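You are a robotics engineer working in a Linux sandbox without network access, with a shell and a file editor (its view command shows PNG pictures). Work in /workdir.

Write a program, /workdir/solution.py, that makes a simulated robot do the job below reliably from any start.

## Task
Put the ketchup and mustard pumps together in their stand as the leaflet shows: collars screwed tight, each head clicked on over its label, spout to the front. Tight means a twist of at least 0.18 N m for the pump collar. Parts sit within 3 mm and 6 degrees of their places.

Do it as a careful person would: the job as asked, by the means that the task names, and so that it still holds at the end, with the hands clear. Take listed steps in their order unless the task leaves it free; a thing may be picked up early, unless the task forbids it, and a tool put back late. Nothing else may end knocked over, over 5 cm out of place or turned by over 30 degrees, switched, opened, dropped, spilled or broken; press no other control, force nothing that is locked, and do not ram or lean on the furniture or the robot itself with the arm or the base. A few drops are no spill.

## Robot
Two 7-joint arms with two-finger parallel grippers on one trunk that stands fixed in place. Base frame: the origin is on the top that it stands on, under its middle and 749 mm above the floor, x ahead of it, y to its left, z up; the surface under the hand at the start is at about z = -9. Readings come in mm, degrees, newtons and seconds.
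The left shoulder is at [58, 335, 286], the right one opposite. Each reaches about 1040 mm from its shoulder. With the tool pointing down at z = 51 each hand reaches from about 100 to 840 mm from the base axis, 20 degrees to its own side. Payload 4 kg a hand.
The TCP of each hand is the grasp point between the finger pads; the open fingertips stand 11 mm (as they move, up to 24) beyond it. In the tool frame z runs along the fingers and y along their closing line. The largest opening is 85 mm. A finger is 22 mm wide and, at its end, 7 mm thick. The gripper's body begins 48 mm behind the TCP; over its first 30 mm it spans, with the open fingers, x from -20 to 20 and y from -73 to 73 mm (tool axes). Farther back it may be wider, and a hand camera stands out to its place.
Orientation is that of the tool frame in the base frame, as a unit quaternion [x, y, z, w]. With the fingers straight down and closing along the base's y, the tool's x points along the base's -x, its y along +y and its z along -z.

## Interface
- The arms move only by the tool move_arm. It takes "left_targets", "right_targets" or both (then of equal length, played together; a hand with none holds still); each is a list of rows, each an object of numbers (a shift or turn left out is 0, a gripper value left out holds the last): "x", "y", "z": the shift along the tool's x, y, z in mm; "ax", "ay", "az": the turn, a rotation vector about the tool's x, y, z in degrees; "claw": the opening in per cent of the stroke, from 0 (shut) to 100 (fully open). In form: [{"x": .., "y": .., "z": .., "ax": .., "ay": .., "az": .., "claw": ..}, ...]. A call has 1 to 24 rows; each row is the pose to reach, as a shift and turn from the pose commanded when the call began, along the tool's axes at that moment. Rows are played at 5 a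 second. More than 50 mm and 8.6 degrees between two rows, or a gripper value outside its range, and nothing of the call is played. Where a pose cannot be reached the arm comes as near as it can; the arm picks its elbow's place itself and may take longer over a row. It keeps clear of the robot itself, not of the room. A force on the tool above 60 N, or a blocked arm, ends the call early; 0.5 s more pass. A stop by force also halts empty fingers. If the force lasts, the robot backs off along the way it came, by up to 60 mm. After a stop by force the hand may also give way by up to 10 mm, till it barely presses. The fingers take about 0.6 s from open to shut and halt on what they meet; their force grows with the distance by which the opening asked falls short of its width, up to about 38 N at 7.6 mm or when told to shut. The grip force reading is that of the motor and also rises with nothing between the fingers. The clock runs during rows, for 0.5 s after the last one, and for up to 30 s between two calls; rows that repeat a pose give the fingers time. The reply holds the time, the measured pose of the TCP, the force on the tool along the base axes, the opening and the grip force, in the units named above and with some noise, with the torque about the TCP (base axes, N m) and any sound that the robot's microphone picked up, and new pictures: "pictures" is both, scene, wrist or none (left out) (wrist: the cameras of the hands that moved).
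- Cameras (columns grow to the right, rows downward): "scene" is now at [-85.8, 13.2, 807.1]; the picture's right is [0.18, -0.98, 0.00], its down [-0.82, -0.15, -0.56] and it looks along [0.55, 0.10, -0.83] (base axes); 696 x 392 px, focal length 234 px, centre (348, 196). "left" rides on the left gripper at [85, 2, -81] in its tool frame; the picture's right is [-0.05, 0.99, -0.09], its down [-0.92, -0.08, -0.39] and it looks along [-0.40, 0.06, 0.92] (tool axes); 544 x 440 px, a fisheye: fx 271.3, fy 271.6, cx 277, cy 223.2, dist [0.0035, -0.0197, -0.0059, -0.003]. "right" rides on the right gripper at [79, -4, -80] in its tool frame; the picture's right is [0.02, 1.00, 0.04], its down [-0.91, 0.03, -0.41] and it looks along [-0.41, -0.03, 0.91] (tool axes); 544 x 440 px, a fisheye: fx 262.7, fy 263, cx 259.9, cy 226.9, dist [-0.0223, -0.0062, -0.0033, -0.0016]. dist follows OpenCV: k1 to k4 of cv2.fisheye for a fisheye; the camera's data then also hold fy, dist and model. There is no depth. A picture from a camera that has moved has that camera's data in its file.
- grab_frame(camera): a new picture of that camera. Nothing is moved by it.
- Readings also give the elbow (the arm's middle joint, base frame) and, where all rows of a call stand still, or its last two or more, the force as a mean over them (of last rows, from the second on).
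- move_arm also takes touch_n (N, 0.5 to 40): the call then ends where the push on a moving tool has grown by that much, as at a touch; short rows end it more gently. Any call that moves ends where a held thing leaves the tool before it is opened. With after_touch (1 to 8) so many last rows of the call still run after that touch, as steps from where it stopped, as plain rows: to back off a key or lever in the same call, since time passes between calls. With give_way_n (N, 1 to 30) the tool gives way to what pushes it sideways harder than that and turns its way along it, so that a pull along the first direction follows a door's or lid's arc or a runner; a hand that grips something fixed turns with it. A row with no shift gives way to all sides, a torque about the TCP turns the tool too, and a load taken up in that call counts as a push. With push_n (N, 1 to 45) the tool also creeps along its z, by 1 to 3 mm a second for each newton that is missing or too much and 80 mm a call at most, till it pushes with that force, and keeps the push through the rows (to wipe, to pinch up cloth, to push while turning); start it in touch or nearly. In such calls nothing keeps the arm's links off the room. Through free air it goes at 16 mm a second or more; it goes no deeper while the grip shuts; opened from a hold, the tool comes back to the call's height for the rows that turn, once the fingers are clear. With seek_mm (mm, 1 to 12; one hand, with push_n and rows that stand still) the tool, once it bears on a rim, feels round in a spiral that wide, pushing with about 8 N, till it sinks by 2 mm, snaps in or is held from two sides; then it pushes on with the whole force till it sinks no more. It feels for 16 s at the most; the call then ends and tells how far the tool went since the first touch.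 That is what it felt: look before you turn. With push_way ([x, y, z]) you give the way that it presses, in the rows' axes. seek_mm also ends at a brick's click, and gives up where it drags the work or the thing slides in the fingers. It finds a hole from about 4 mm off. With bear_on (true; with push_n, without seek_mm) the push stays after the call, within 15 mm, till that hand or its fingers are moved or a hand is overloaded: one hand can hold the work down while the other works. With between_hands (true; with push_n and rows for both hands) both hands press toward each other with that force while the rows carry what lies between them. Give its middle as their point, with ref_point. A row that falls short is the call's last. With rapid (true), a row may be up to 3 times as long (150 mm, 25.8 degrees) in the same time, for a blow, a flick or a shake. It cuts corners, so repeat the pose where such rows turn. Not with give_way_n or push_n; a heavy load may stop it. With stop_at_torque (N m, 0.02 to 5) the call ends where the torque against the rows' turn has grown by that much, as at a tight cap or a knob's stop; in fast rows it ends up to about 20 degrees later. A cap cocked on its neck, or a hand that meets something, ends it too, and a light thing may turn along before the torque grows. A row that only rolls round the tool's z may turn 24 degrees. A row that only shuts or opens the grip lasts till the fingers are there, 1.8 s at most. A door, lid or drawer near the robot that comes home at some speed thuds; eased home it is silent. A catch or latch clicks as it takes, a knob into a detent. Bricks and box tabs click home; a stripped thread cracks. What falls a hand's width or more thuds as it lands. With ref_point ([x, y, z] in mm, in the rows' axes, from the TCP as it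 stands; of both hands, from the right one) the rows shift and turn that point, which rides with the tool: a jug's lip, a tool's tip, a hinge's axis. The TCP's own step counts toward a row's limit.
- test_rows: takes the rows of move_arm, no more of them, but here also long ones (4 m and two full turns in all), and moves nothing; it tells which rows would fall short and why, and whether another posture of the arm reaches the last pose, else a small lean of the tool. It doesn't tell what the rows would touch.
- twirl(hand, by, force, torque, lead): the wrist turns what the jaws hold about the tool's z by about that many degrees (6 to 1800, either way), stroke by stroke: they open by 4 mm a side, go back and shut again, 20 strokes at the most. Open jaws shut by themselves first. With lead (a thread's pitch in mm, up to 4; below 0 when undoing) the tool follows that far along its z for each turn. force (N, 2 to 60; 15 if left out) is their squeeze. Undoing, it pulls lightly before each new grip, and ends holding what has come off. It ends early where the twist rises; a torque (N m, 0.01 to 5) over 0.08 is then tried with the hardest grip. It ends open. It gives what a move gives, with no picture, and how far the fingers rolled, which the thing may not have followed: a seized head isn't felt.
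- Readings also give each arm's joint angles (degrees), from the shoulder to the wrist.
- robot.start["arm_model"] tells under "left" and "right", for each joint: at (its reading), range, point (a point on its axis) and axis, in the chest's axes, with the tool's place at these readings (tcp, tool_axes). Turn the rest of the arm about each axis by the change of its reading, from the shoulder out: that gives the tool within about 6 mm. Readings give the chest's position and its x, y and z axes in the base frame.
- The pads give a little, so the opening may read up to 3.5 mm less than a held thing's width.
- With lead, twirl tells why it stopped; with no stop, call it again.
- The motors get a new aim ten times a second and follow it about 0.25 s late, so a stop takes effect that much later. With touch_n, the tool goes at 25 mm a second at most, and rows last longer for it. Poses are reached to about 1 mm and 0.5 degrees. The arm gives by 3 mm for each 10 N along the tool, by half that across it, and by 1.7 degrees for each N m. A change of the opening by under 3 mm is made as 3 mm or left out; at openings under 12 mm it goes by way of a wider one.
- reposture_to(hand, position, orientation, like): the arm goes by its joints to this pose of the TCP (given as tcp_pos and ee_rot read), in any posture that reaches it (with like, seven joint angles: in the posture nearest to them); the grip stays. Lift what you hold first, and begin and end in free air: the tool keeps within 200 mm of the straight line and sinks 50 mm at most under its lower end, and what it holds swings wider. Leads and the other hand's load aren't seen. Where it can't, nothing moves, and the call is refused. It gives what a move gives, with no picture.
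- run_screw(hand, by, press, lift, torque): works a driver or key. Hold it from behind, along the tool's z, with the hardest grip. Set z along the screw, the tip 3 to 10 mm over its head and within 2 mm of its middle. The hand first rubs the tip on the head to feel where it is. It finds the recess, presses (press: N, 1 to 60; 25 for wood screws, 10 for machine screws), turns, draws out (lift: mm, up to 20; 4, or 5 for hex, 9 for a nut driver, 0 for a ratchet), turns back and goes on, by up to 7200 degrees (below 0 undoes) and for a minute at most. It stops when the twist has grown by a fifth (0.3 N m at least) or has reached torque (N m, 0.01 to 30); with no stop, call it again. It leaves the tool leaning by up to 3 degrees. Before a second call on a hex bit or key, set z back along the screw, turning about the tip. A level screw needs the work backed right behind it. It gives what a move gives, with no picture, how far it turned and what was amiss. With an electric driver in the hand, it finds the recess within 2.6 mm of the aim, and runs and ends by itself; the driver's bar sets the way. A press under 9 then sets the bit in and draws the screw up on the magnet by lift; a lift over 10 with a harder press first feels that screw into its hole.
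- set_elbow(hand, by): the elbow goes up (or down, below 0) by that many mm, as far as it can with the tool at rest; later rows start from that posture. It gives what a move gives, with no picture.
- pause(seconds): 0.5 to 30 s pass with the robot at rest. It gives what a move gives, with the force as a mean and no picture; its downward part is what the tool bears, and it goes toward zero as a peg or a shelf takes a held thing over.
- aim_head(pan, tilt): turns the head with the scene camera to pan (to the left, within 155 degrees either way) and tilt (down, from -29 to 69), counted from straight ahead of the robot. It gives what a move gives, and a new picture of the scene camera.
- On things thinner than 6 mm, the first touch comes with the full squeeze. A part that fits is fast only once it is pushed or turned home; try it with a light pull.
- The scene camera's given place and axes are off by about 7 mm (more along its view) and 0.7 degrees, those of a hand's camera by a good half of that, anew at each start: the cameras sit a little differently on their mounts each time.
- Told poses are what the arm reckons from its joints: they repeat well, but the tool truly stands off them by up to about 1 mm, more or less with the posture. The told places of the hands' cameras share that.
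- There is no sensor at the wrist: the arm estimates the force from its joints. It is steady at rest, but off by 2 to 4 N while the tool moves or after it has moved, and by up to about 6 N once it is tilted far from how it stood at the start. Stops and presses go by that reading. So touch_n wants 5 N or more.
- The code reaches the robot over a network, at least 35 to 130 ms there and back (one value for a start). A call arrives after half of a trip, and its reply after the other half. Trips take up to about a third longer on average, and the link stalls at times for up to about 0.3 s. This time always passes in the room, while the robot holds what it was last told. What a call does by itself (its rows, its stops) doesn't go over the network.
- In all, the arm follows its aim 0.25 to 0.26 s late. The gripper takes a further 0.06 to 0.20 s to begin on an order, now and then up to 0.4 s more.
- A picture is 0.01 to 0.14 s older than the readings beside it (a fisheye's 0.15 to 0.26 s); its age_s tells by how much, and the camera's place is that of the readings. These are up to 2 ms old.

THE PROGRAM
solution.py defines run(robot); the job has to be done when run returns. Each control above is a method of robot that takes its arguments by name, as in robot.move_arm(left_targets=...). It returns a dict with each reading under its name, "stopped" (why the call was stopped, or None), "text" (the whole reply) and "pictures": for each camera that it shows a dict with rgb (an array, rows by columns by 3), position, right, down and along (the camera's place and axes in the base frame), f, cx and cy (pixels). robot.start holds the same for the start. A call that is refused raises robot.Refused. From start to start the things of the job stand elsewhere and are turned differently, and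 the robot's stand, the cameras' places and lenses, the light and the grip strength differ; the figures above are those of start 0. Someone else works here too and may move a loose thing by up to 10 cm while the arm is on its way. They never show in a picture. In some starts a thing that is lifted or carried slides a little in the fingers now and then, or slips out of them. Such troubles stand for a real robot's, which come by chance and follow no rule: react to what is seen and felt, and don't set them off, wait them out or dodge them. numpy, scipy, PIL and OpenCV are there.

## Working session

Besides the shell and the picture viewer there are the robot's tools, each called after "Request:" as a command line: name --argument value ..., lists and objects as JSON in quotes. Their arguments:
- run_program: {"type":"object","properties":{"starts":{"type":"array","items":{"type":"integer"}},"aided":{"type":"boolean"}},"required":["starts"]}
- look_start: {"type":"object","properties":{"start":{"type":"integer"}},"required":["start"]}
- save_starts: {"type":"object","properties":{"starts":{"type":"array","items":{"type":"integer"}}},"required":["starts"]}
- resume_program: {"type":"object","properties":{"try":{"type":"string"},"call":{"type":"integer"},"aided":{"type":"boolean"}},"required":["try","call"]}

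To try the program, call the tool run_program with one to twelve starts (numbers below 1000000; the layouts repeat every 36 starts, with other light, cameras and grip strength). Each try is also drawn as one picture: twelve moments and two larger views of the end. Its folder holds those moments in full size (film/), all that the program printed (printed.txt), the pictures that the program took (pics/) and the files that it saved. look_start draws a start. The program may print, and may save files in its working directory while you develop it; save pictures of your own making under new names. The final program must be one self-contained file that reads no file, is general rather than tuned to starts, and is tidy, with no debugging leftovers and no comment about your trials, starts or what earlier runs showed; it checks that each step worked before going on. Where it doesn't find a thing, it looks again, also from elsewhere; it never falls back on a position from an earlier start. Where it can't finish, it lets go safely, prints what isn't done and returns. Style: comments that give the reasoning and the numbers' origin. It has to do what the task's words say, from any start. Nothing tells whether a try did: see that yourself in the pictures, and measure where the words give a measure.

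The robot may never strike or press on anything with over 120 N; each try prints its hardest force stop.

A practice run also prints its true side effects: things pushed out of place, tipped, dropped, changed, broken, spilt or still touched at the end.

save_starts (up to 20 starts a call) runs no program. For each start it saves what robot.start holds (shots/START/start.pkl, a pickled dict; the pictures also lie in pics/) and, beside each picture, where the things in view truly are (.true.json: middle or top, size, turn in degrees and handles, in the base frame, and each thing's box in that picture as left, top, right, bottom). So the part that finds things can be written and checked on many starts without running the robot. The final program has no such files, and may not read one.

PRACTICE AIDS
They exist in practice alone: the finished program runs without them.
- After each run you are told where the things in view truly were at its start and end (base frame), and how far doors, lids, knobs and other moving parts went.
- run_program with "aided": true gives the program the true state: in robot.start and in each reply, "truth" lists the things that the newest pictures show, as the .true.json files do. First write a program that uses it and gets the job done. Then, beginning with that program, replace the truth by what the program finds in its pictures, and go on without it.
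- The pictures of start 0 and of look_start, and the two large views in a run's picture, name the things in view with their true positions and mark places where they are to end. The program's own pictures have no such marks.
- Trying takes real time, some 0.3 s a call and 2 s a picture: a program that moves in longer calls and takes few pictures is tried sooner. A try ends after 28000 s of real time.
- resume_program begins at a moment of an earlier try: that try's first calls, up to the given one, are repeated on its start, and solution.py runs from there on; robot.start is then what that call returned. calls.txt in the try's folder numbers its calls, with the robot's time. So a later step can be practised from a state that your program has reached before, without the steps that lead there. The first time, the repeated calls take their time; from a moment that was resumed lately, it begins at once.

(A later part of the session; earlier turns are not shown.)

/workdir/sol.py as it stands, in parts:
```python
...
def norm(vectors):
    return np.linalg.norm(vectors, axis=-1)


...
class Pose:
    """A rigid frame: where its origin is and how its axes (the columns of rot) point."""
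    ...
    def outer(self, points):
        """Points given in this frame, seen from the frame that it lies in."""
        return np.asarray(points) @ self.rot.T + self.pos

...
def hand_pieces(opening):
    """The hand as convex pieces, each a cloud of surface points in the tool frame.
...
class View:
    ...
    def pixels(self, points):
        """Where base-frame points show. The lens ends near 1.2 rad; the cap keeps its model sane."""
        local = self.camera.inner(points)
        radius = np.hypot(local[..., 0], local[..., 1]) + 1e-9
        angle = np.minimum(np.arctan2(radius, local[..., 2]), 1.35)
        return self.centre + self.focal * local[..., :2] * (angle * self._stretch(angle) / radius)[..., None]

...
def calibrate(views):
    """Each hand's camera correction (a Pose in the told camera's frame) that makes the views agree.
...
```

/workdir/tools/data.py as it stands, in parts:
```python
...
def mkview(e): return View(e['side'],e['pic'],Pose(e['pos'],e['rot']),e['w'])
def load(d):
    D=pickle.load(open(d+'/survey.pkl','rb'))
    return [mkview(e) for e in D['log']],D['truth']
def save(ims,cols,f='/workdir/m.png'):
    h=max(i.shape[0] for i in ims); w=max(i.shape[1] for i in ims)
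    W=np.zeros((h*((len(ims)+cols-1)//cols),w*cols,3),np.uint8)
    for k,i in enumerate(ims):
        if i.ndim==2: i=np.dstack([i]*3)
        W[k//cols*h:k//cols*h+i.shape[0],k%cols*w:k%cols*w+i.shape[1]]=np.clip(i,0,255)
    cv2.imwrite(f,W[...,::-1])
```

```bash
cd /workdir && for f in src/*.py; do echo "#### $f"; cat $f; done
```

```text
#### src/00_head.py
"""Assemble the ketchup and mustard pumps in their stand.

Units are mm, degrees and newtons; places are in the base frame unless a name says otherwise.
"""
import functools
import itertools

import cv2
import numpy as np
from scipy import ndimage
from scipy.spatial.transform import Rotation

UP = np.array([0.0, 0.0, 1.0])


class Trouble(Exception):
    """A step did not work out; the message says what was seen or felt."""


# ---------------------------------------------------------------- frames

def turn(vector):
    """Rotation matrix of a rotation vector in degrees."""
    return cv2.Rodrigues(np.radians(np.asarray(vector, float)))[0]


def turn_vector(rot):
    return Rotation.from_matrix(rot).as_rotvec(degrees=True)


def about_z(angle):
    return turn([0, 0, angle])


def about_y(angle):
    return turn([0, angle, 0])


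def heading(vector):
    return np.degrees(np.arctan2(vector[1], vector[0]))


def wrap(angle, period=360):
    return (angle + period / 2) % period - period / 2


def norm(vectors):
    return np.linalg.norm(vectors, axis=-1)


def unit(vectors):
    return vectors / (norm(vectors)[..., None] + 1e-12)


class Pose:
    """A rigid frame: where its origin is and how its axes (the columns of rot) point."""

    def __init__(self, pos=(0, 0, 0), rot=None):
        self.pos = np.array(pos, float)
        self.rot = np.eye(3) if rot is None else rot

    def __matmul__(self, other):
        return Pose(self.outer(other.pos), self.rot @ other.rot)

    def inverse(self):
        return Pose(-self.pos @ self.rot, self.rot.T)

    def outer(self, points):
        """Points given in this frame, seen from the frame that it lies in."""
        return np.asarray(points) @ self.rot.T + self.pos

    def inner(self, points):
        return (np.asarray(points) - self.pos) @ self.rot

    def shifted(self, shift):
        return Pose(self.pos + shift, self.rot)

    def at_height(self, z):
        return Pose([self.pos[0], self.pos[1], z], self.rot)

    @property
    def yaw(self):
        return heading(self.rot[:, 0])

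    @property
    def tilt(self):
        return np.degrees(np.arccos(np.clip(self.rot[2, 2], -1, 1)))


def hand_down(yaw, lean=0.0):
    """Tool axes with the fingers down and the camera's side (tool x) toward yaw.

    A lean turns the tool about its closing line, so the pads stay upright; above 0 it takes the
    wrist toward the camera's side.
    """
    return about_z(yaw) @ about_y(lean) @ np.diag([1.0, -1.0, -1.0])
#### src/05_hand.py
# ---------------------------------------------------------------- the hand's shape

STROKE = 85.0


def finger_reach(opening):
    """How far the fingertips stand beyond the TCP: 11 mm open, 24 shut, swinging on 57 mm links."""
    return np.sqrt(57.15 ** 2 - (opening / 2 - 5.6) ** 2) - 32.6


def along_outline(corners, step):
    """Points at most `step` apart round a closed outline, its corners among them."""
    corners = np.asarray(corners, float)
    return np.vstack([np.linspace(a, b, int(norm(b - a) / step) + 1, endpoint=False)
                      for a, b in zip(corners, np.roll(corners, -1, 0))])


@functools.lru_cache(None)
def hand_pieces(opening):
    """The hand as convex pieces, each a cloud of surface points in the tool frame.

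    The sizes are those of the robot's description, the rest as one hand's camera sees the other.
    """
    pad, tip = opening / 2, finger_reach(opening)

    def prism(outline, x_from, x_to, step):
        rim = along_outline(outline, step)
        return np.array([(x, y, z) for x in np.linspace(x_from, x_to, int((x_to - x_from) / step) + 2) for y, z in rim])

    finger = [
        prism([(pad, tip), (pad + 7, tip), (pad + 13, tip - 5), (pad + 15, tip - 38), (pad, tip - 38)], -11, 11, 4),
        prism([(pad + 2, tip - 38), (pad + 15, tip - 35), (pad + 33, tip - 47), (pad + 33, tip - 57),
               (pad + 2, tip - 52)], -14, 14, 6),
        prism([(pad + 1, tip - 40), (pad + 14, tip - 40), (pad + 14, tip - 50), (20, -82), (6, -76)], -20, 20, 6),
        prism([(pad + 20, tip - 50), (pad + 33, tip - 50), (74, tip - 92), (58, tip - 98)], -14, 14, 6),
    ]
    body = [prism([(-22, -62), (22, -62), (44, -80), (44, -140), (-44, -140), (-44, -80)], -38, 38, 8),
            prism([(-22, -72), (22, -72), (22, -130), (-22, -130)], 38, 104, 8),      # the camera's housing
            prism([(-48, -130), (48, -130), (48, -250), (-48, -250)], -72, 72, 20)]    # the wrist
    return finger + [piece * [1, -1, 1] for piece in finger] + body
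#### src/10_view.py
# ---------------------------------------------------------------- pictures

LENS_ANGLE = 1.0    # rad; the fisheye pictures are black from a little beyond this on


class View:
    """A picture of a hand's fisheye camera, with the pose and the opening of that hand."""

    def __init__(self, side, picture, tool, opening):
        self.side, self.tool, self.opening = side, tool, opening
        self.rgb = np.ascontiguousarray(picture["rgb"], np.uint8)
        axes = np.array([picture["right"], picture["down"], picture["along"]], float).T
        self.told = Pose(picture["position"], Rotation.from_matrix(axes).as_matrix())
        self.camera = self.told
        self.focal = np.array([picture["f"], picture["fy"]], float)
        # The told centre counts from the picture's corner, OpenCV from the first pixel's middle.
        self.centre = np.array([picture["cx"], picture["cy"]], float) - 0.5
        self.dist = np.array(picture["dist"], float)

    def _stretch(self, angle):
        k, a2 = self.dist, angle * angle
        return 1 + a2 * (k[0] + a2 * (k[1] + a2 * (k[2] + a2 * k[3])))

    def pixels(self, points):
        """Where base-frame points show. The lens ends near 1.2 rad; the cap keeps its model sane."""
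        local = self.camera.inner(points)
        radius = np.hypot(local[..., 0], local[..., 1]) + 1e-9
        angle = np.minimum(np.arctan2(radius, local[..., 2]), 1.35)
        return self.centre + self.focal * local[..., :2] * (angle * self._stretch(angle) / radius)[..., None]

    def rays(self, pixels):
        """Unit lines of sight through pixels, in the camera's axes."""
        flat = (pixels - self.centre) / self.focal
        angle = radius = norm(flat)
        for _ in range(8):
            angle = np.minimum(radius / self._stretch(angle), 1.35)
        return np.concatenate([unit(flat) * np.sin(angle)[..., None], np.cos(angle)[..., None]], -1)

    def free_mask(self, margin):
        """Pixels that show the room: inside the lens's circle and not on the hand, by a margin."""
        rows, columns = np.indices(self.rgb.shape[:2])
        radius = norm((np.stack([columns, rows], -1) - self.centre) / self.focal)
        mask = (radius < LENS_ANGLE * self._stretch(LENS_ANGLE)).astype(np.uint8)
        for piece in hand_pieces(round(self.opening))[:-2]:
            cv2.fillConvexPoly(mask, cv2.convexHull(np.rint(self.pixels(self.tool.outer(piece))).astype(np.int32)), 0)
        return cv2.erode(mask, np.ones((2 * margin + 1,) * 2, np.uint8), borderValue=0)
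#### src/15_calib.py
# ---------------------------------------------------------------- where the cameras truly sit

def ray_gaps(pos_a, ray_a, pos_b, ray_b):
    """The angle (rad) by which two lines of sight miss each other."""
    base = unit(pos_b - pos_a)
    normal_a, normal_b = np.cross(base, ray_a), np.cross(base, ray_b)
    return (normal_a * ray_b).sum(-1) / np.sqrt((normal_a ** 2 + normal_b ** 2).sum(-1))


def matched_rays(views):
    """Spots that two pictures share, as (numbers of the two views, the two rays in camera axes)."""
    sift = cv2.SIFT_create(nfeatures=1200, contrastThreshold=0.015, enable_precise_upscale=True)
    spots = []
    for view in views:
        keys, looks = sift.detectAndCompute(cv2.cvtColor(view.rgb, cv2.COLOR_RGB2GRAY), view.free_mask(12))
        if looks is None:
            keys, looks = [], np.zeros((0, 128), np.float32)
        spots.append((view.rays(np.array([key.pt for key in keys]).reshape(-1, 2)), unit(np.sqrt(looks))))
    pairs, rays = [], []
    for a, b in itertools.combinations(range(len(views)), 2):
        (rays_a, looks_a), (rays_b, looks_b) = spots[a], spots[b]
        cam_a, cam_b = views[a].told, views[b].told
        if min(len(rays_a), len(rays_b)) < 2 or not 40 < norm(cam_a.pos - cam_b.pos) < 400:
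            continue
        likeness = looks_a @ looks_b.T
        best = likeness.argmax(1)
        second, first = np.partition(likeness, -2, axis=1)[:, -2:].T
        # Mutual and clearly best, and within the 1.5 degrees that the told poses may be off.
        good = (likeness.argmax(0)[best] == np.arange(len(best))) & (1 - first < 0.6 * (1 - second))
        good &= abs(ray_gaps(cam_a.pos, rays_a @ cam_a.rot.T, cam_b.pos, rays_b[best] @ cam_b.rot.T)) < 0.026
        pairs.append(np.tile([a, b], (good.sum(), 1)))
        rays.append(np.stack([rays_a[good], rays_b[best[good]]], 1))
    return np.vstack(pairs), np.vstack(rays)


def calibrate(views):
    """Each hand's camera correction (a Pose in the told camera's frame) that makes the views agree.

    The told places are off by some 4 mm and 0.4 degrees, far more than the parts' play. Each view
    may also stray a little by itself, as the arm stands up to 1 mm off what it reckons.
    """
    pairs, rays = matched_rays(views)
    sides = sorted({view.side for view in views})
    hand_of = np.array([sides.index(view.side) for view in views])
    told_pos, told_rot = np.array([v.told.pos for v in views]), np.array([v.told.rot for v in views])
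    spread = np.array([[4, 4, 6, .4, .4, .4]] * len(sides) + [[VS, VS, VS, VR, VR, VR]] * len(views))

    def gaps(offsets):
        """offsets: shift and turn of the first and of the second camera of every pair."""
        ends = []
        for end, offset in enumerate(offsets):
            pos = told_pos + np.einsum("nij,nj->ni", told_rot, offset[:, :3])
            rot = told_rot @ Rotation.from_rotvec(offset[:, 3:], degrees=True).as_matrix()
            ends += [pos[pairs[:, end]], np.einsum("nij,nj->ni", rot[pairs[:, end]], rays[:, end])]
        return ray_gaps(*ends)

    state, each = np.zeros_like(spread), np.arange(len(pairs))
    for noise in (8e-3, 4e-3, 2e-3, 1e-3, 1e-3, 1e-3, 1e-3, 1e-3):   # rad; 1e-3 is a quarter pixel
        offset = state[hand_of] + state[len(sides):]
        gap = gaps([offset, offset])
        slopes = np.zeros((len(pairs),) + state.shape)
        for end, axis in itertools.product(range(2), range(6)):
            nudged = [offset + 0.01 * np.eye(6)[axis] * (k == end) for k in range(2)]
            slope = (gaps(nudged) - gap) / 0.01
            slopes[each, hand_of[pairs[:, end]], axis] += slope
            slopes[each, len(sides) + pairs[:, end], axis] += slope
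        slopes = slopes.reshape(len(pairs), -1)
        weighted = slopes.T / (noise ** 2 + gap ** 2) / 2
        prior = spread.ravel() ** -2
        state -= np.linalg.solve(weighted @ slopes + np.diag(prior),
                                 weighted @ gap + prior * state.ravel()).reshape(state.shape)
    calibrate.info = (len(pairs), np.median(abs(gap)), np.sqrt(np.diag(np.linalg.inv(weighted @ slopes + np.diag(prior))))[:12], state[2:].std(0))  # DEBUG
    return {side: Pose(offset[:3], turn(offset[3:])) for side, offset in zip(sides, state)}
VS,VR=.25,.03  # DEBUG
#### src/50_arm.py
# ---------------------------------------------------------------- arms

class Arm:
    """One arm: its readings, the pose last commanded (aim) and its ways of moving."""

    def __init__(self, robot, side):
        self.robot, self.side = robot, side
        self.sign = 1 if side == "left" else -1
        model = robot.start["arm_model"][side]
        joints = np.array(model["point"])
        self.shoulder = joints[1] + robot.start["chest position"]
        self.upper, self.fore = norm(joints[3] - joints[1]), norm(joints[5] - joints[3])
        self.hand = norm(model["tcp"] - joints[5])
        self._read(robot.start)
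        self.aim = self.tool

    def _read(self, reply):
        side = self.side
        self.tool = Pose(reply[side + "_tcp_pos"], Rotation.from_quat(reply[side + "_ee_rot"]).as_matrix())
        self.opening = reply[side + "_width"]
        self.force = np.array(reply.get(side + "_mean force", reply[side + "_ft_force"]))
        self.joints = np.array(reply[side + "_joint angles"])
        return reply

    def posture(self, pose):
        wrist = pose.pos - self.hand * pose.rot[:, 2] - self.shoulder
        span, a, b = norm(wrist), self.upper, self.fore
        if span >= a + b or span <= a - b:
            return None
        elbow = 180 - np.degrees(np.arccos((a * a + b * b - span * span) / (2 * a * b)))
        lift = np.degrees(np.arccos(wrist[2] / span) - np.arccos((a * a + span * span - b * b) / (2 * a * span)))
        rest = (about_z(heading(wrist)) @ about_y(lift + elbow)).T @ pose.rot
        twist, roll = heading(rest[:, 2]), heading([rest[2, 0], -rest[2, 1]])
        bend = np.degrees(np.arccos(np.clip(rest[2, 2], -1, 1)))
        return np.array([-self.sign * heading(wrist), lift, 0, elbow, self.sign * twist, bend, self.sign * roll])

    def swing(self, pose):
        reply = self.robot.reposture_to(hand=self.side, position=pose.pos.tolist(),
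                                        orientation=Rotation.from_matrix(pose.rot).as_quat().tolist(),
                                        like=self.posture(pose).tolist())
        self.aim = pose
        return self._read(reply)

    def look(self):
        reply = self._read(self.robot.move_arm(**{self.side + "_targets": [{}]}, pictures="wrist"))
        self.reply = reply
        return View(self.side, reply["pictures"][self.side], self.tool, self.opening)
```

```bash
cd /workdir && cat dev/survey0.py; cat tools/data.py tools/build.sh tools/mont.py tools/tab.py tools/pr.sh
```

```text
import pickle,time
np.set_printoptions(suppress=True,precision=1,linewidth=200)
def run(robot):
    arms=[Arm(robot,'left'),Arm(robot,'right')]
    log=[]; truth={}
    def go(a,p):
        t=time.time()
        try: r=a.swing(p)
        except robot.Refused as e: print('REFUSED',e); return
        if r['stopped']: print(a.side,r['t'],'real %.1f'%(time.time()-t),p.pos,'err',a.tool.pos-p.pos,turn_vector(a.tool.rot@p.rot.T),'dq',a.joints-a.posture(p),r['stopped'])
    def rest(a): go(a,Pose(a.shoulder*[1,1,0]+about_z(35*a.sign)[:,0]*420+330*UP,hand_down(35*a.sign)))
    def look(a,xy,yaw,lean,roll=0):
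        R=hand_down(yaw,lean)@turn([roll,0,0])
        p=np.r_[xy,0]-R@[82,0,-80]; p[2]=312; p[0]=max(p[0],210)
        w=(p-R[:,2]*a.hand-a.shoulder)[:2]; p[:2]+=unit(w)*(np.clip(norm(w),260,610)-norm(w))
        go(a,Pose(p,R)); a.look(); r=a.reply
        log.append(dict(side=a.side,pic=r['pictures'][a.side],pos=a.tool.pos,rot=a.tool.rot,w=a.opening))
        for t in r['truth']: truth[t['name'],tuple(t['centre'])]=t
    rest(arms[1])
    for a in arms:
        s=a.sign
        look(a,(560,50+s*40),0,0)
        look(a,(480,50+s*20),-s*80,12)
        look(a,(450,50+s*190),s*70,-15)
        st=[t for t in truth.values() if 'stand' in t['name']][0]
        F=Pose(st['centre'],about_z(st['yaw']-90))
        for v,u,dy,lean in ((210,30,0,-12),(150,200,-30,15),(170,400,25,0),(0,440,70,5),(-30,300,0,20),(0,170,-70,5)):
            look(a,F.outer([v,s*u,0])[:2],F.yaw+s*dy,lean)
        rest(a)
    n=len(log)
    for a in arms:
        for t in list(truth.values()):
            if not any(k in t['name'] for k in ('spring','plunger','head')): continue
            c=np.array(t['centre'])
            if F.inner(c)[1]*a.sign<0 or not 330<norm((c-a.shoulder)[:2])<660: continue
            R=hand_down(heading(c-a.shoulder))
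            for p in (Pose(c-R[:,0]*70,R).at_height(170),Pose(c,R).at_height(150)):
                go(a,p); a.look(); log.append(dict(side=a.side,pic=a.reply['pictures'][a.side],pos=a.tool.pos,rot=a.tool.rot,w=a.opening))
            go(a,p.at_height(270))
        if abs(st['centre'][1]-28)<1 and a.sign==1:
            R=hand_down(-4); b=arms[1]
            go(a,Pose([585.8,380.6,200],R)); robot.move_arm(left_targets=[dict(claw=52)]*3+[dict(z=z) for z in (40,80,120,150,164,164)]+[dict(z=164,claw=0)]*5+[dict(z=z) for z in (150,110,70,30,0)])
            go(a,Pose([420,90,300],hand_down(0)))
            go(b,Pose([450,-20,380],about_z(90)@np.diag([-1.,1,-1])@about_y(-67)))
            for p in (Pose([420,90,300],hand_down(0)),Pose([420,90,370],hand_down(0)),Pose([450,90,300],hand_down(90))):
                go(a,p); b.look(); log.append(dict(side=b.side,pic=b.reply['pictures'][b.side],pos=b.tool.pos,rot=b.tool.rot,w=b.opening,other=(a.tool.pos,a.tool.rot,a.opening),truth=b.reply['truth']))
            rest(b); break
        rest(a)
    pickle.dump(dict(log=log[:n],close=log[n:],truth=list(truth.values())),open('survey.pkl','wb'))
import sys,pickle,glob,time; sys.path.insert(0,'/workdir')
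import sol; from sol import *
np.set_printoptions(suppress=True,precision=2,linewidth=200)
def mkview(e): return View(e['side'],e['pic'],Pose(e['pos'],e['rot']),e['w'])
def load(d):
    D=pickle.load(open(d+'/survey.pkl','rb'))
    return [mkview(e) for e in D['log']],D['truth']
def save(ims,cols,f='/workdir/m.png'):
    h=max(i.shape[0] for i in ims); w=max(i.shape[1] for i in ims)
    W=np.zeros((h*((len(ims)+cols-1)//cols),w*cols,3),np.uint8)
    for k,i in enumerate(ims):
        if i.ndim==2: i=np.dstack([i]*3)
        W[k//cols*h:k//cols*h+i.shape[0],k%cols*w:k%cols*w+i.shape[1]]=np.clip(i,0,255)
    cv2.imwrite(f,W[...,::-1])
#!/bin/bash
# build.sh [dev file ...]
cd /workdir; python3 - "$@" <<'P'
import glob,sys
t='\n\n'.join(open(f).read().strip('\n')+'\n' for f in sorted(glob.glob('src/*.py')))
open('sol.py','w').write(t)
open('solution.py','w').write(t+''.join('\n\n'+open(f).read() for f in sys.argv[1:]))
P
python3 -c "import solution"
import sys
from PIL import Image, ImageDraw
# mont.py out cols scale files...
out,cols,sc=sys.argv[1],int(sys.argv[2]),float(sys.argv[3]); fs=sys.argv[4:]
ims=[Image.open(f).convert('RGB') for f in fs]
w=int(max(i.width for i in ims)*sc); h=int(max(i.height for i in ims)*sc)
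W=Image.new('RGB',(w*cols,h*((len(ims)+cols-1)//cols)))
for k,(i,f) in enumerate(zip(ims,fs)):
    i=i.resize((int(i.width*sc),int(i.height*sc)),Image.LANCZOS); ImageDraw.Draw(i).text((2,2),f.split('/')[-1],fill=(255,255,0))
    W.paste(i,((k%cols)*w,(k//cols)*h))
W.save(out)
import json,glob,sys
def truth(s):
    out={}
    for c in ['scene','left','right']:
        d=json.load(open(f'/workdir/shots/{s}/pics/000_{c}.true.json'))
        for t in d['things']:
            out[(t['name'],tuple(t.get('centre',t.get('top',[]))))]=t
        for k in d:
            if k not in('time_s','things'): print('KEY',k,d[k])
    return list(out.values())
if __name__=='__main__':
  for s in sys.argv[1:]:
    print('---',s)
    for t in sorted(truth(s),key=lambda t:t['name']):
        print({k:v for k,v in t.items() if k!='box'}.values().__repr__()[12:-1])
#!/bin/bash
D=${1:-$(ls -d /workdir/runs/*|tail -1)}
sed -e "s/'left_mean force/'mF/" -e "s/, 'right_mean force[^]]*]//"  $D/printed.txt | grep -vE "^(right_|chest|head pan|left_(elbow|joint|ee|ft|mean|grasp|width|tcp))" | tr -s ' ' | cut -c1-${2:-300}
```

```bash
cd /workdir && cat > /tmp/a.py <<'E'
import sys; sys.path.insert(0,'/workdir/tools')
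from data import *
v,t=load('runs/010_start37')
save([x.rgb for x in v[:9]],3)
for k in sorted(t,key=lambda t:t['name']): print({a:b for a,b in k.items() if a!='box'})
E
python3 /tmp/a.py; ls start0/pics shots/1/pics
```

```text
{'name': 'ketchup pump head', 'centre': [811.0, -223.0, 19.0], 'size': [36.0, 111.0, 28.0], 'yaw': 148.0, 'tilt': 4, 'foot_top_z': [1.0, 36.0]}
{'name': 'ketchup pump tray', 'centre': [718.0, -243.0, 11.0], 'size': [219.0, 279.0, 29.0], 'yaw': 148.0, 'tilt': 0, 'foot_top_z': [-3.0, 26.0]}
{'name': 'mustard pump head', 'centre': [287.0, 321.0, 19.0], 'size': [36.0, 111.0, 28.0], 'yaw': 139.0, 'tilt': 4, 'foot_top_z': [1.0, 36.0]}
{'name': 'mustard pump tray', 'centre': [295.0, 227.0, 11.0], 'size': [219.0, 279.0, 29.0], 'yaw': 139.0, 'tilt': 0, 'foot_top_z': [-3.0, 26.0]}
{'name': 'pump barrel', 'centre': [680.0, -12.0, 57.0], 'size': [33.0, 33.0, 122.0], 'yaw': -133.0, 'tilt': 0, 'foot_top_z': [-3.0, 118.0]}
{'name': 'pump barrel', 'centre': [464.0, 171.0, 57.0], 'size': [33.0, 33.0, 122.0], 'yaw': 101.0, 'tilt': 0, 'foot_top_z': [-3.0, 118.0]}
{'name': 'pump collar', 'centre': [757.0, -154.0, 14.0], 'size': [46.0, 46.0, 26.0], 'yaw': 111.0, 'tilt': 0, 'foot_top_z': [1.0, 27.0]}
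{'name': 'pump collar', 'centre': [377.0, 280.0, 14.0], 'size': [46.0, 46.0, 26.0], 'yaw': -11.0, 'tilt': 0, 'foot_top_z': [1.0, 27.0]}
{'name': 'pump lid', 'centre': [649.0, -268.0, 14.0], 'size': [60.0, 122.0, 26.0], 'yaw': 122.0, 'tilt': 0, 'foot_top_z': [1.0, 27.0]}
{'name': 'pump lid', 'centre': [303.0, 144.0, 14.0], 'size': [60.0, 122.0, 26.0], 'yaw': -32.0, 'tilt': 0, 'foot_top_z': [1.0, 27.0]}
{'name': 'pump plunger', 'centre': [739.0, -210.0, 49.0], 'size': [20.0, 20.0, 98.0], 'yaw': 75.0, 'tilt': 0, 'foot_top_z': [1.0, 98.0]}
{'name': 'pump plunger', 'centre': [297.0, 255.0, 49.0], 'size': [20.0, 20.0, 98.0], 'yaw': -20.0, 'tilt': 0, 'foot_top_z': [1.0, 98.0]}
{'name': 'pump spring', 'centre': [656.0, -53.0, 27.0], 'size': [18.0, 18.0, 60.0], 'yaw': 55.0, 'tilt': 0, 'foot_top_z': [-3.0, 56.0]}
{'name': 'pump spring', 'centre': [380.0, 105.0, 27.0], 'size': [18.0, 18.0, 60.0], 'yaw': 44.0, 'tilt': 0, 'foot_top_z': [-3.0, 56.0]}
{'name': 'sauce jar', 'centre': [733.0, -331.0, 50.0], 'size': [58.0, 120.0, 100.0], 'yaw': 132.0, 'tilt': 0, 'foot_top_z': [1.0, 100.0]}
{'name': 'sauce jar', 'centre': [215.0, 214.0, 50.0], 'size': [58.0, 120.0, 100.0], 'yaw': -38.0, 'tilt': 0, 'foot_top_z': [1.0, 100.0]}
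{'name': 'sauce pump leaflet', 'centre': [461.0, -387.0, 120.0], 'size': [390.0, 179.0, 246.0], 'yaw': 122.0, 'tilt': 0, 'foot_top_z': [-3.0, 243.0]}
{'name': 'sauce pump stand', 'centre': [457.0, -41.0, 27.0], 'size': [199.0, 146.0, 60.0], 'yaw': 134.0, 'tilt': 0, 'foot_top_z': [-3.0, 56.0]}
shots/1/pics:
000_left.json
000_left.png
000_left.true.json
000_right.json
000_right.png
000_right.true.json
000_scene.json
000_scene.png
000_scene.true.json

start0/pics:
000_left.json
000_left.png
000_right.json
000_right.png
000_scene.json
000_scene.png
```

View /workdir/m.png

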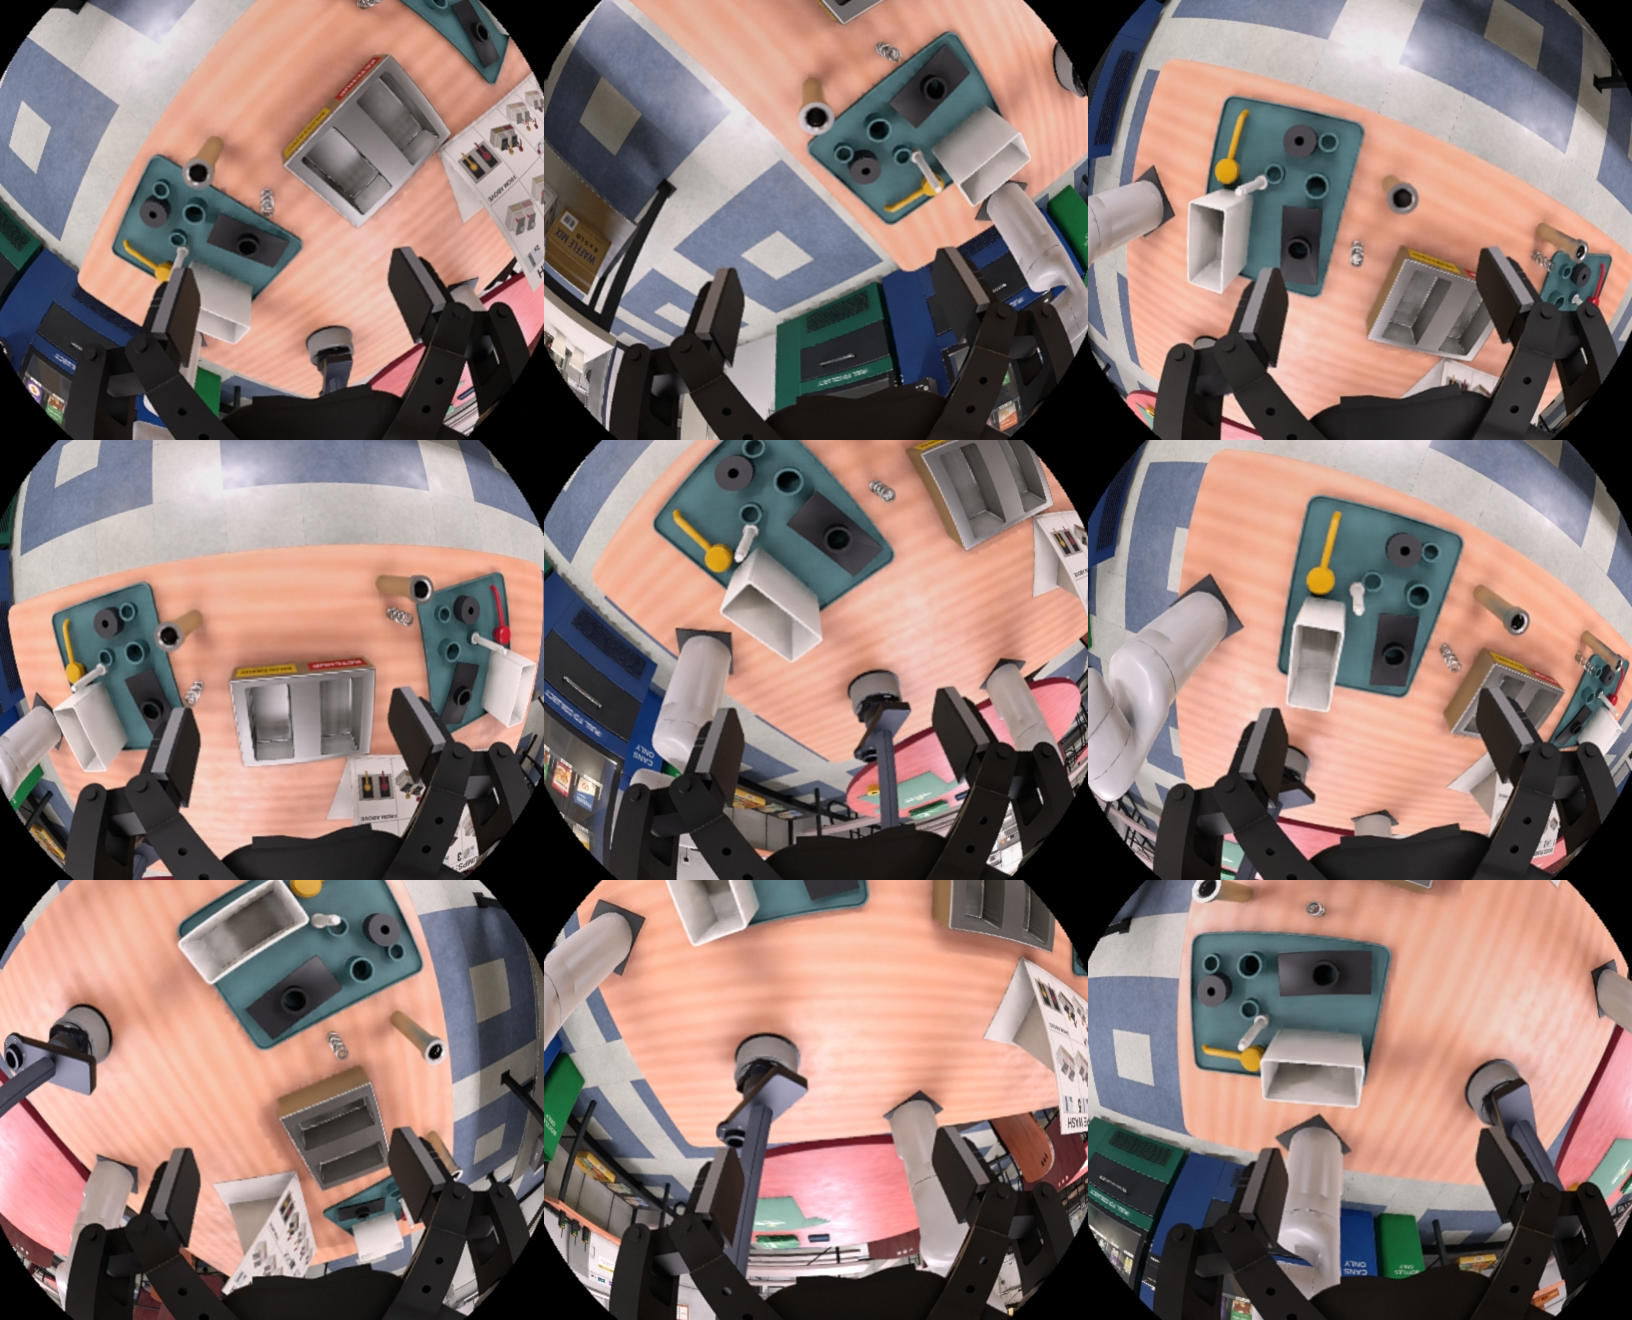

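View /workdir/start0/pics/000_scene.png

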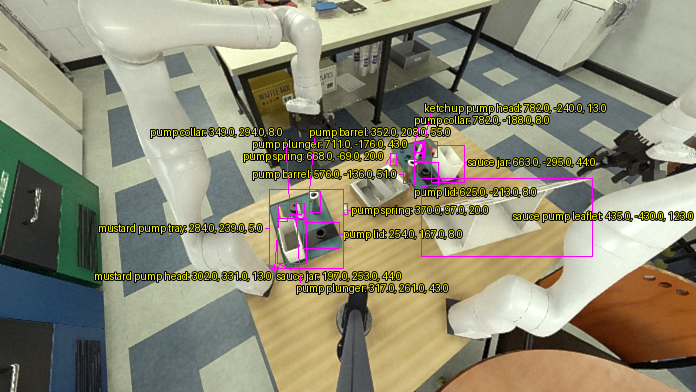

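```bash
cd /workdir && cat > /tmp/a.py <<'E'
import sys; sys.path.insert(0,'/workdir/tools')
from data import *
ims=[]
for s in (36,39,43,45,48,50):
    d=f'runs/010_start{s}'
    v,t=load(d); c=calibrate(v)
    D=pickle.load(open(d+'/survey.pkl','rb'))
    for name in ('spring','plunger','head'):
      got=False
      for e in D['close'][1::2]:
        w=mkview(e); w.camera=w.told@c[w.side]
        for k in t:
            if name in k['name'] and norm(w.tool.pos[:2]-k['centre'][:2])<5 and not got:
                p=w.pixels(np.array(k['centre'])); R=50 if name=='spring' else 80
                ims.append(cv2.resize(cv2.getRectSubPix(w.rgb,(2*R,2*R),tuple(p)),(270,270),interpolation=cv2.INTER_CUBIC)); got=True
      if not got: ims.append(np.zeros((270,270,3),np.uint8))
save(ims[0::3]+ims[1::3]+ims[2::3],6)
D=pickle.load(open('runs/010_start49/survey.pkl','rb'))
save([e['pic']['rgb'] for e in D['close'] if 'other' in e],3,'/workdir/m2.png')
E
python3 /tmp/a.py
```

```text
(no output)
```

View /workdir/m.png

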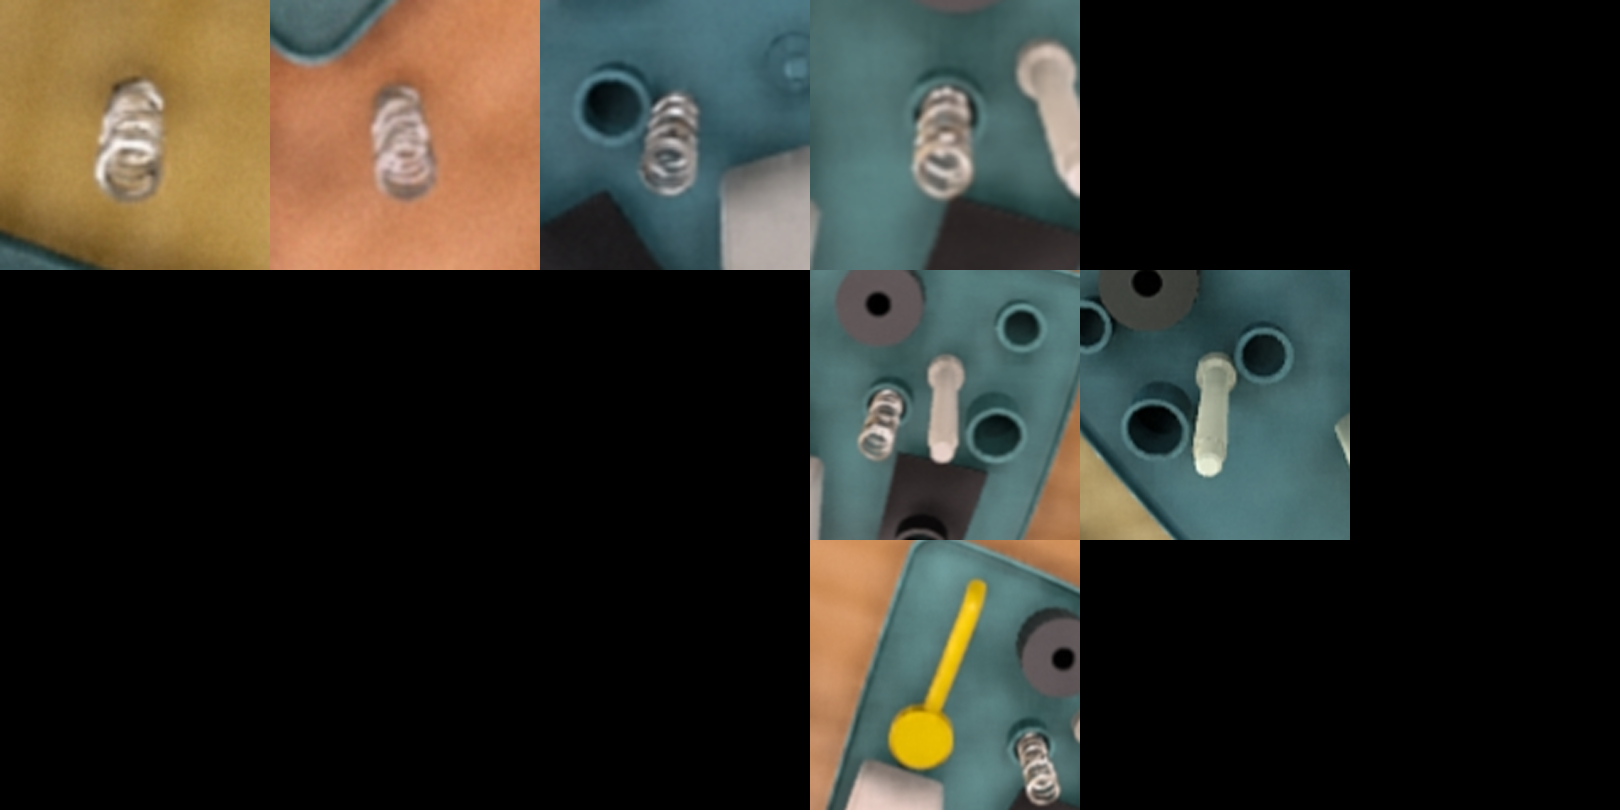

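View /workdir/m2.png

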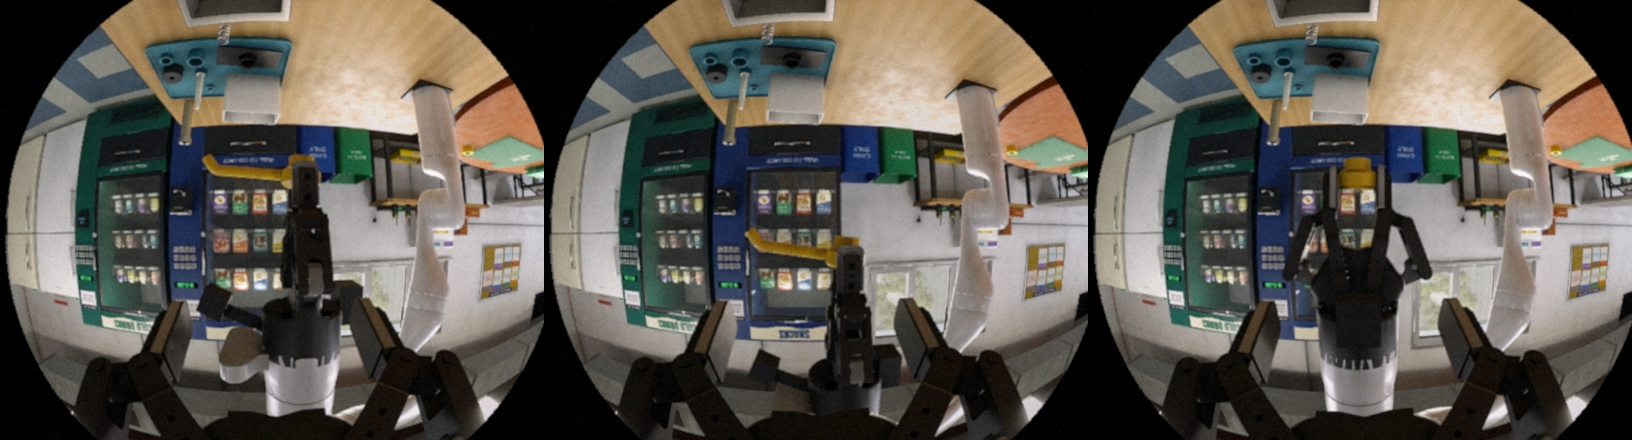

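```bash
cd /workdir && cat > /tmp/a.py <<'E'
import sys; sys.path.insert(0,'/workdir/tools')
from data import *
d='runs/010_start49'
v,t=load(d); c=calibrate(v)
D=pickle.load(open(d+'/survey.pkl','rb'))
E=[e for e in D['close'] if 'other' in e]
ims=[]
def rect(e,ax,rng,zr,k,g):
    w=mkview(e); w.camera=w.told@c[w.side]
    T=Pose(*e['other'][:2])
    a,z=np.meshgrid(np.arange(*rng,1/k),np.arange(*zr,1/k)); P=np.zeros(a.shape+(3,)); P[...,ax]=a; P[...,2]=z
    p=w.pixels(T.outer(P)).astype(np.float32)
    im=cv2.remap(w.rgb,p[...,0],p[...,1],cv2.INTER_CUBIC); im=(255*(im/255)**.6).astype(np.uint8)
    for x in range(rng[0],rng[1],g):
        for y in range(zr[0],zr[1],g): cv2.circle(im,(int((x-rng[0])*k),int((y-zr[0])*k)),2 if x and y else 3,(255,0,0),-1)
    if k<4:
      for pc in hand_pieces(round(e['other'][2])):
        q=((pc[:,[ax,2]]-[rng[0],zr[0]])*k).astype(np.int32); cv2.polylines(im,[cv2.convexHull(q)],True,(0,255,0))
    ims.append(im)
    print(e['other'][0],e['other'][2],[k for k in e['truth'] if 'mustard pump head' in k['name']])
rect(E[0],0,(-140,160),(-260,60),2,20); rect(E[2],1,(-140,160),(-260,60),2,20)
rect(E[0],0,(-30,110),(-20,50),5,10); rect(E[2],1,(-70,70),(-20,50),5,10)
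save(ims,2)
E
python3 /tmp/a.py
```

```text
[419.9  90.1 299.7] 35.2 [{'name': 'mustard pump head', 'centre': [458.0, 91.0, 278.0], 'size': [35.0, 109.0, 27.0], 'yaw': 90.0, 'tilt': 4, 'foot_top_z': [261.0, 295.0]}]
[449.6  89.7 299.9] 35.2 [{'name': 'mustard pump head', 'centre': [449.0, 128.0, 278.0], 'size': [35.0, 109.0, 27.0], 'yaw': -179.0, 'tilt': 6, 'foot_top_z': [259.0, 298.0]}]
[419.9  90.1 299.7] 35.2 [{'name': 'mustard pump head', 'centre': [458.0, 91.0, 278.0], 'size': [35.0, 109.0, 27.0], 'yaw': 90.0, 'tilt': 4, 'foot_top_z': [261.0, 295.0]}]
[449.6  89.7 299.9] 35.2 [{'name': 'mustard pump head', 'centre': [449.0, 128.0, 278.0], 'size': [35.0, 109.0, 27.0], 'yaw': -179.0, 'tilt': 6, 'foot_top_z': [259.0, 298.0]}]
```

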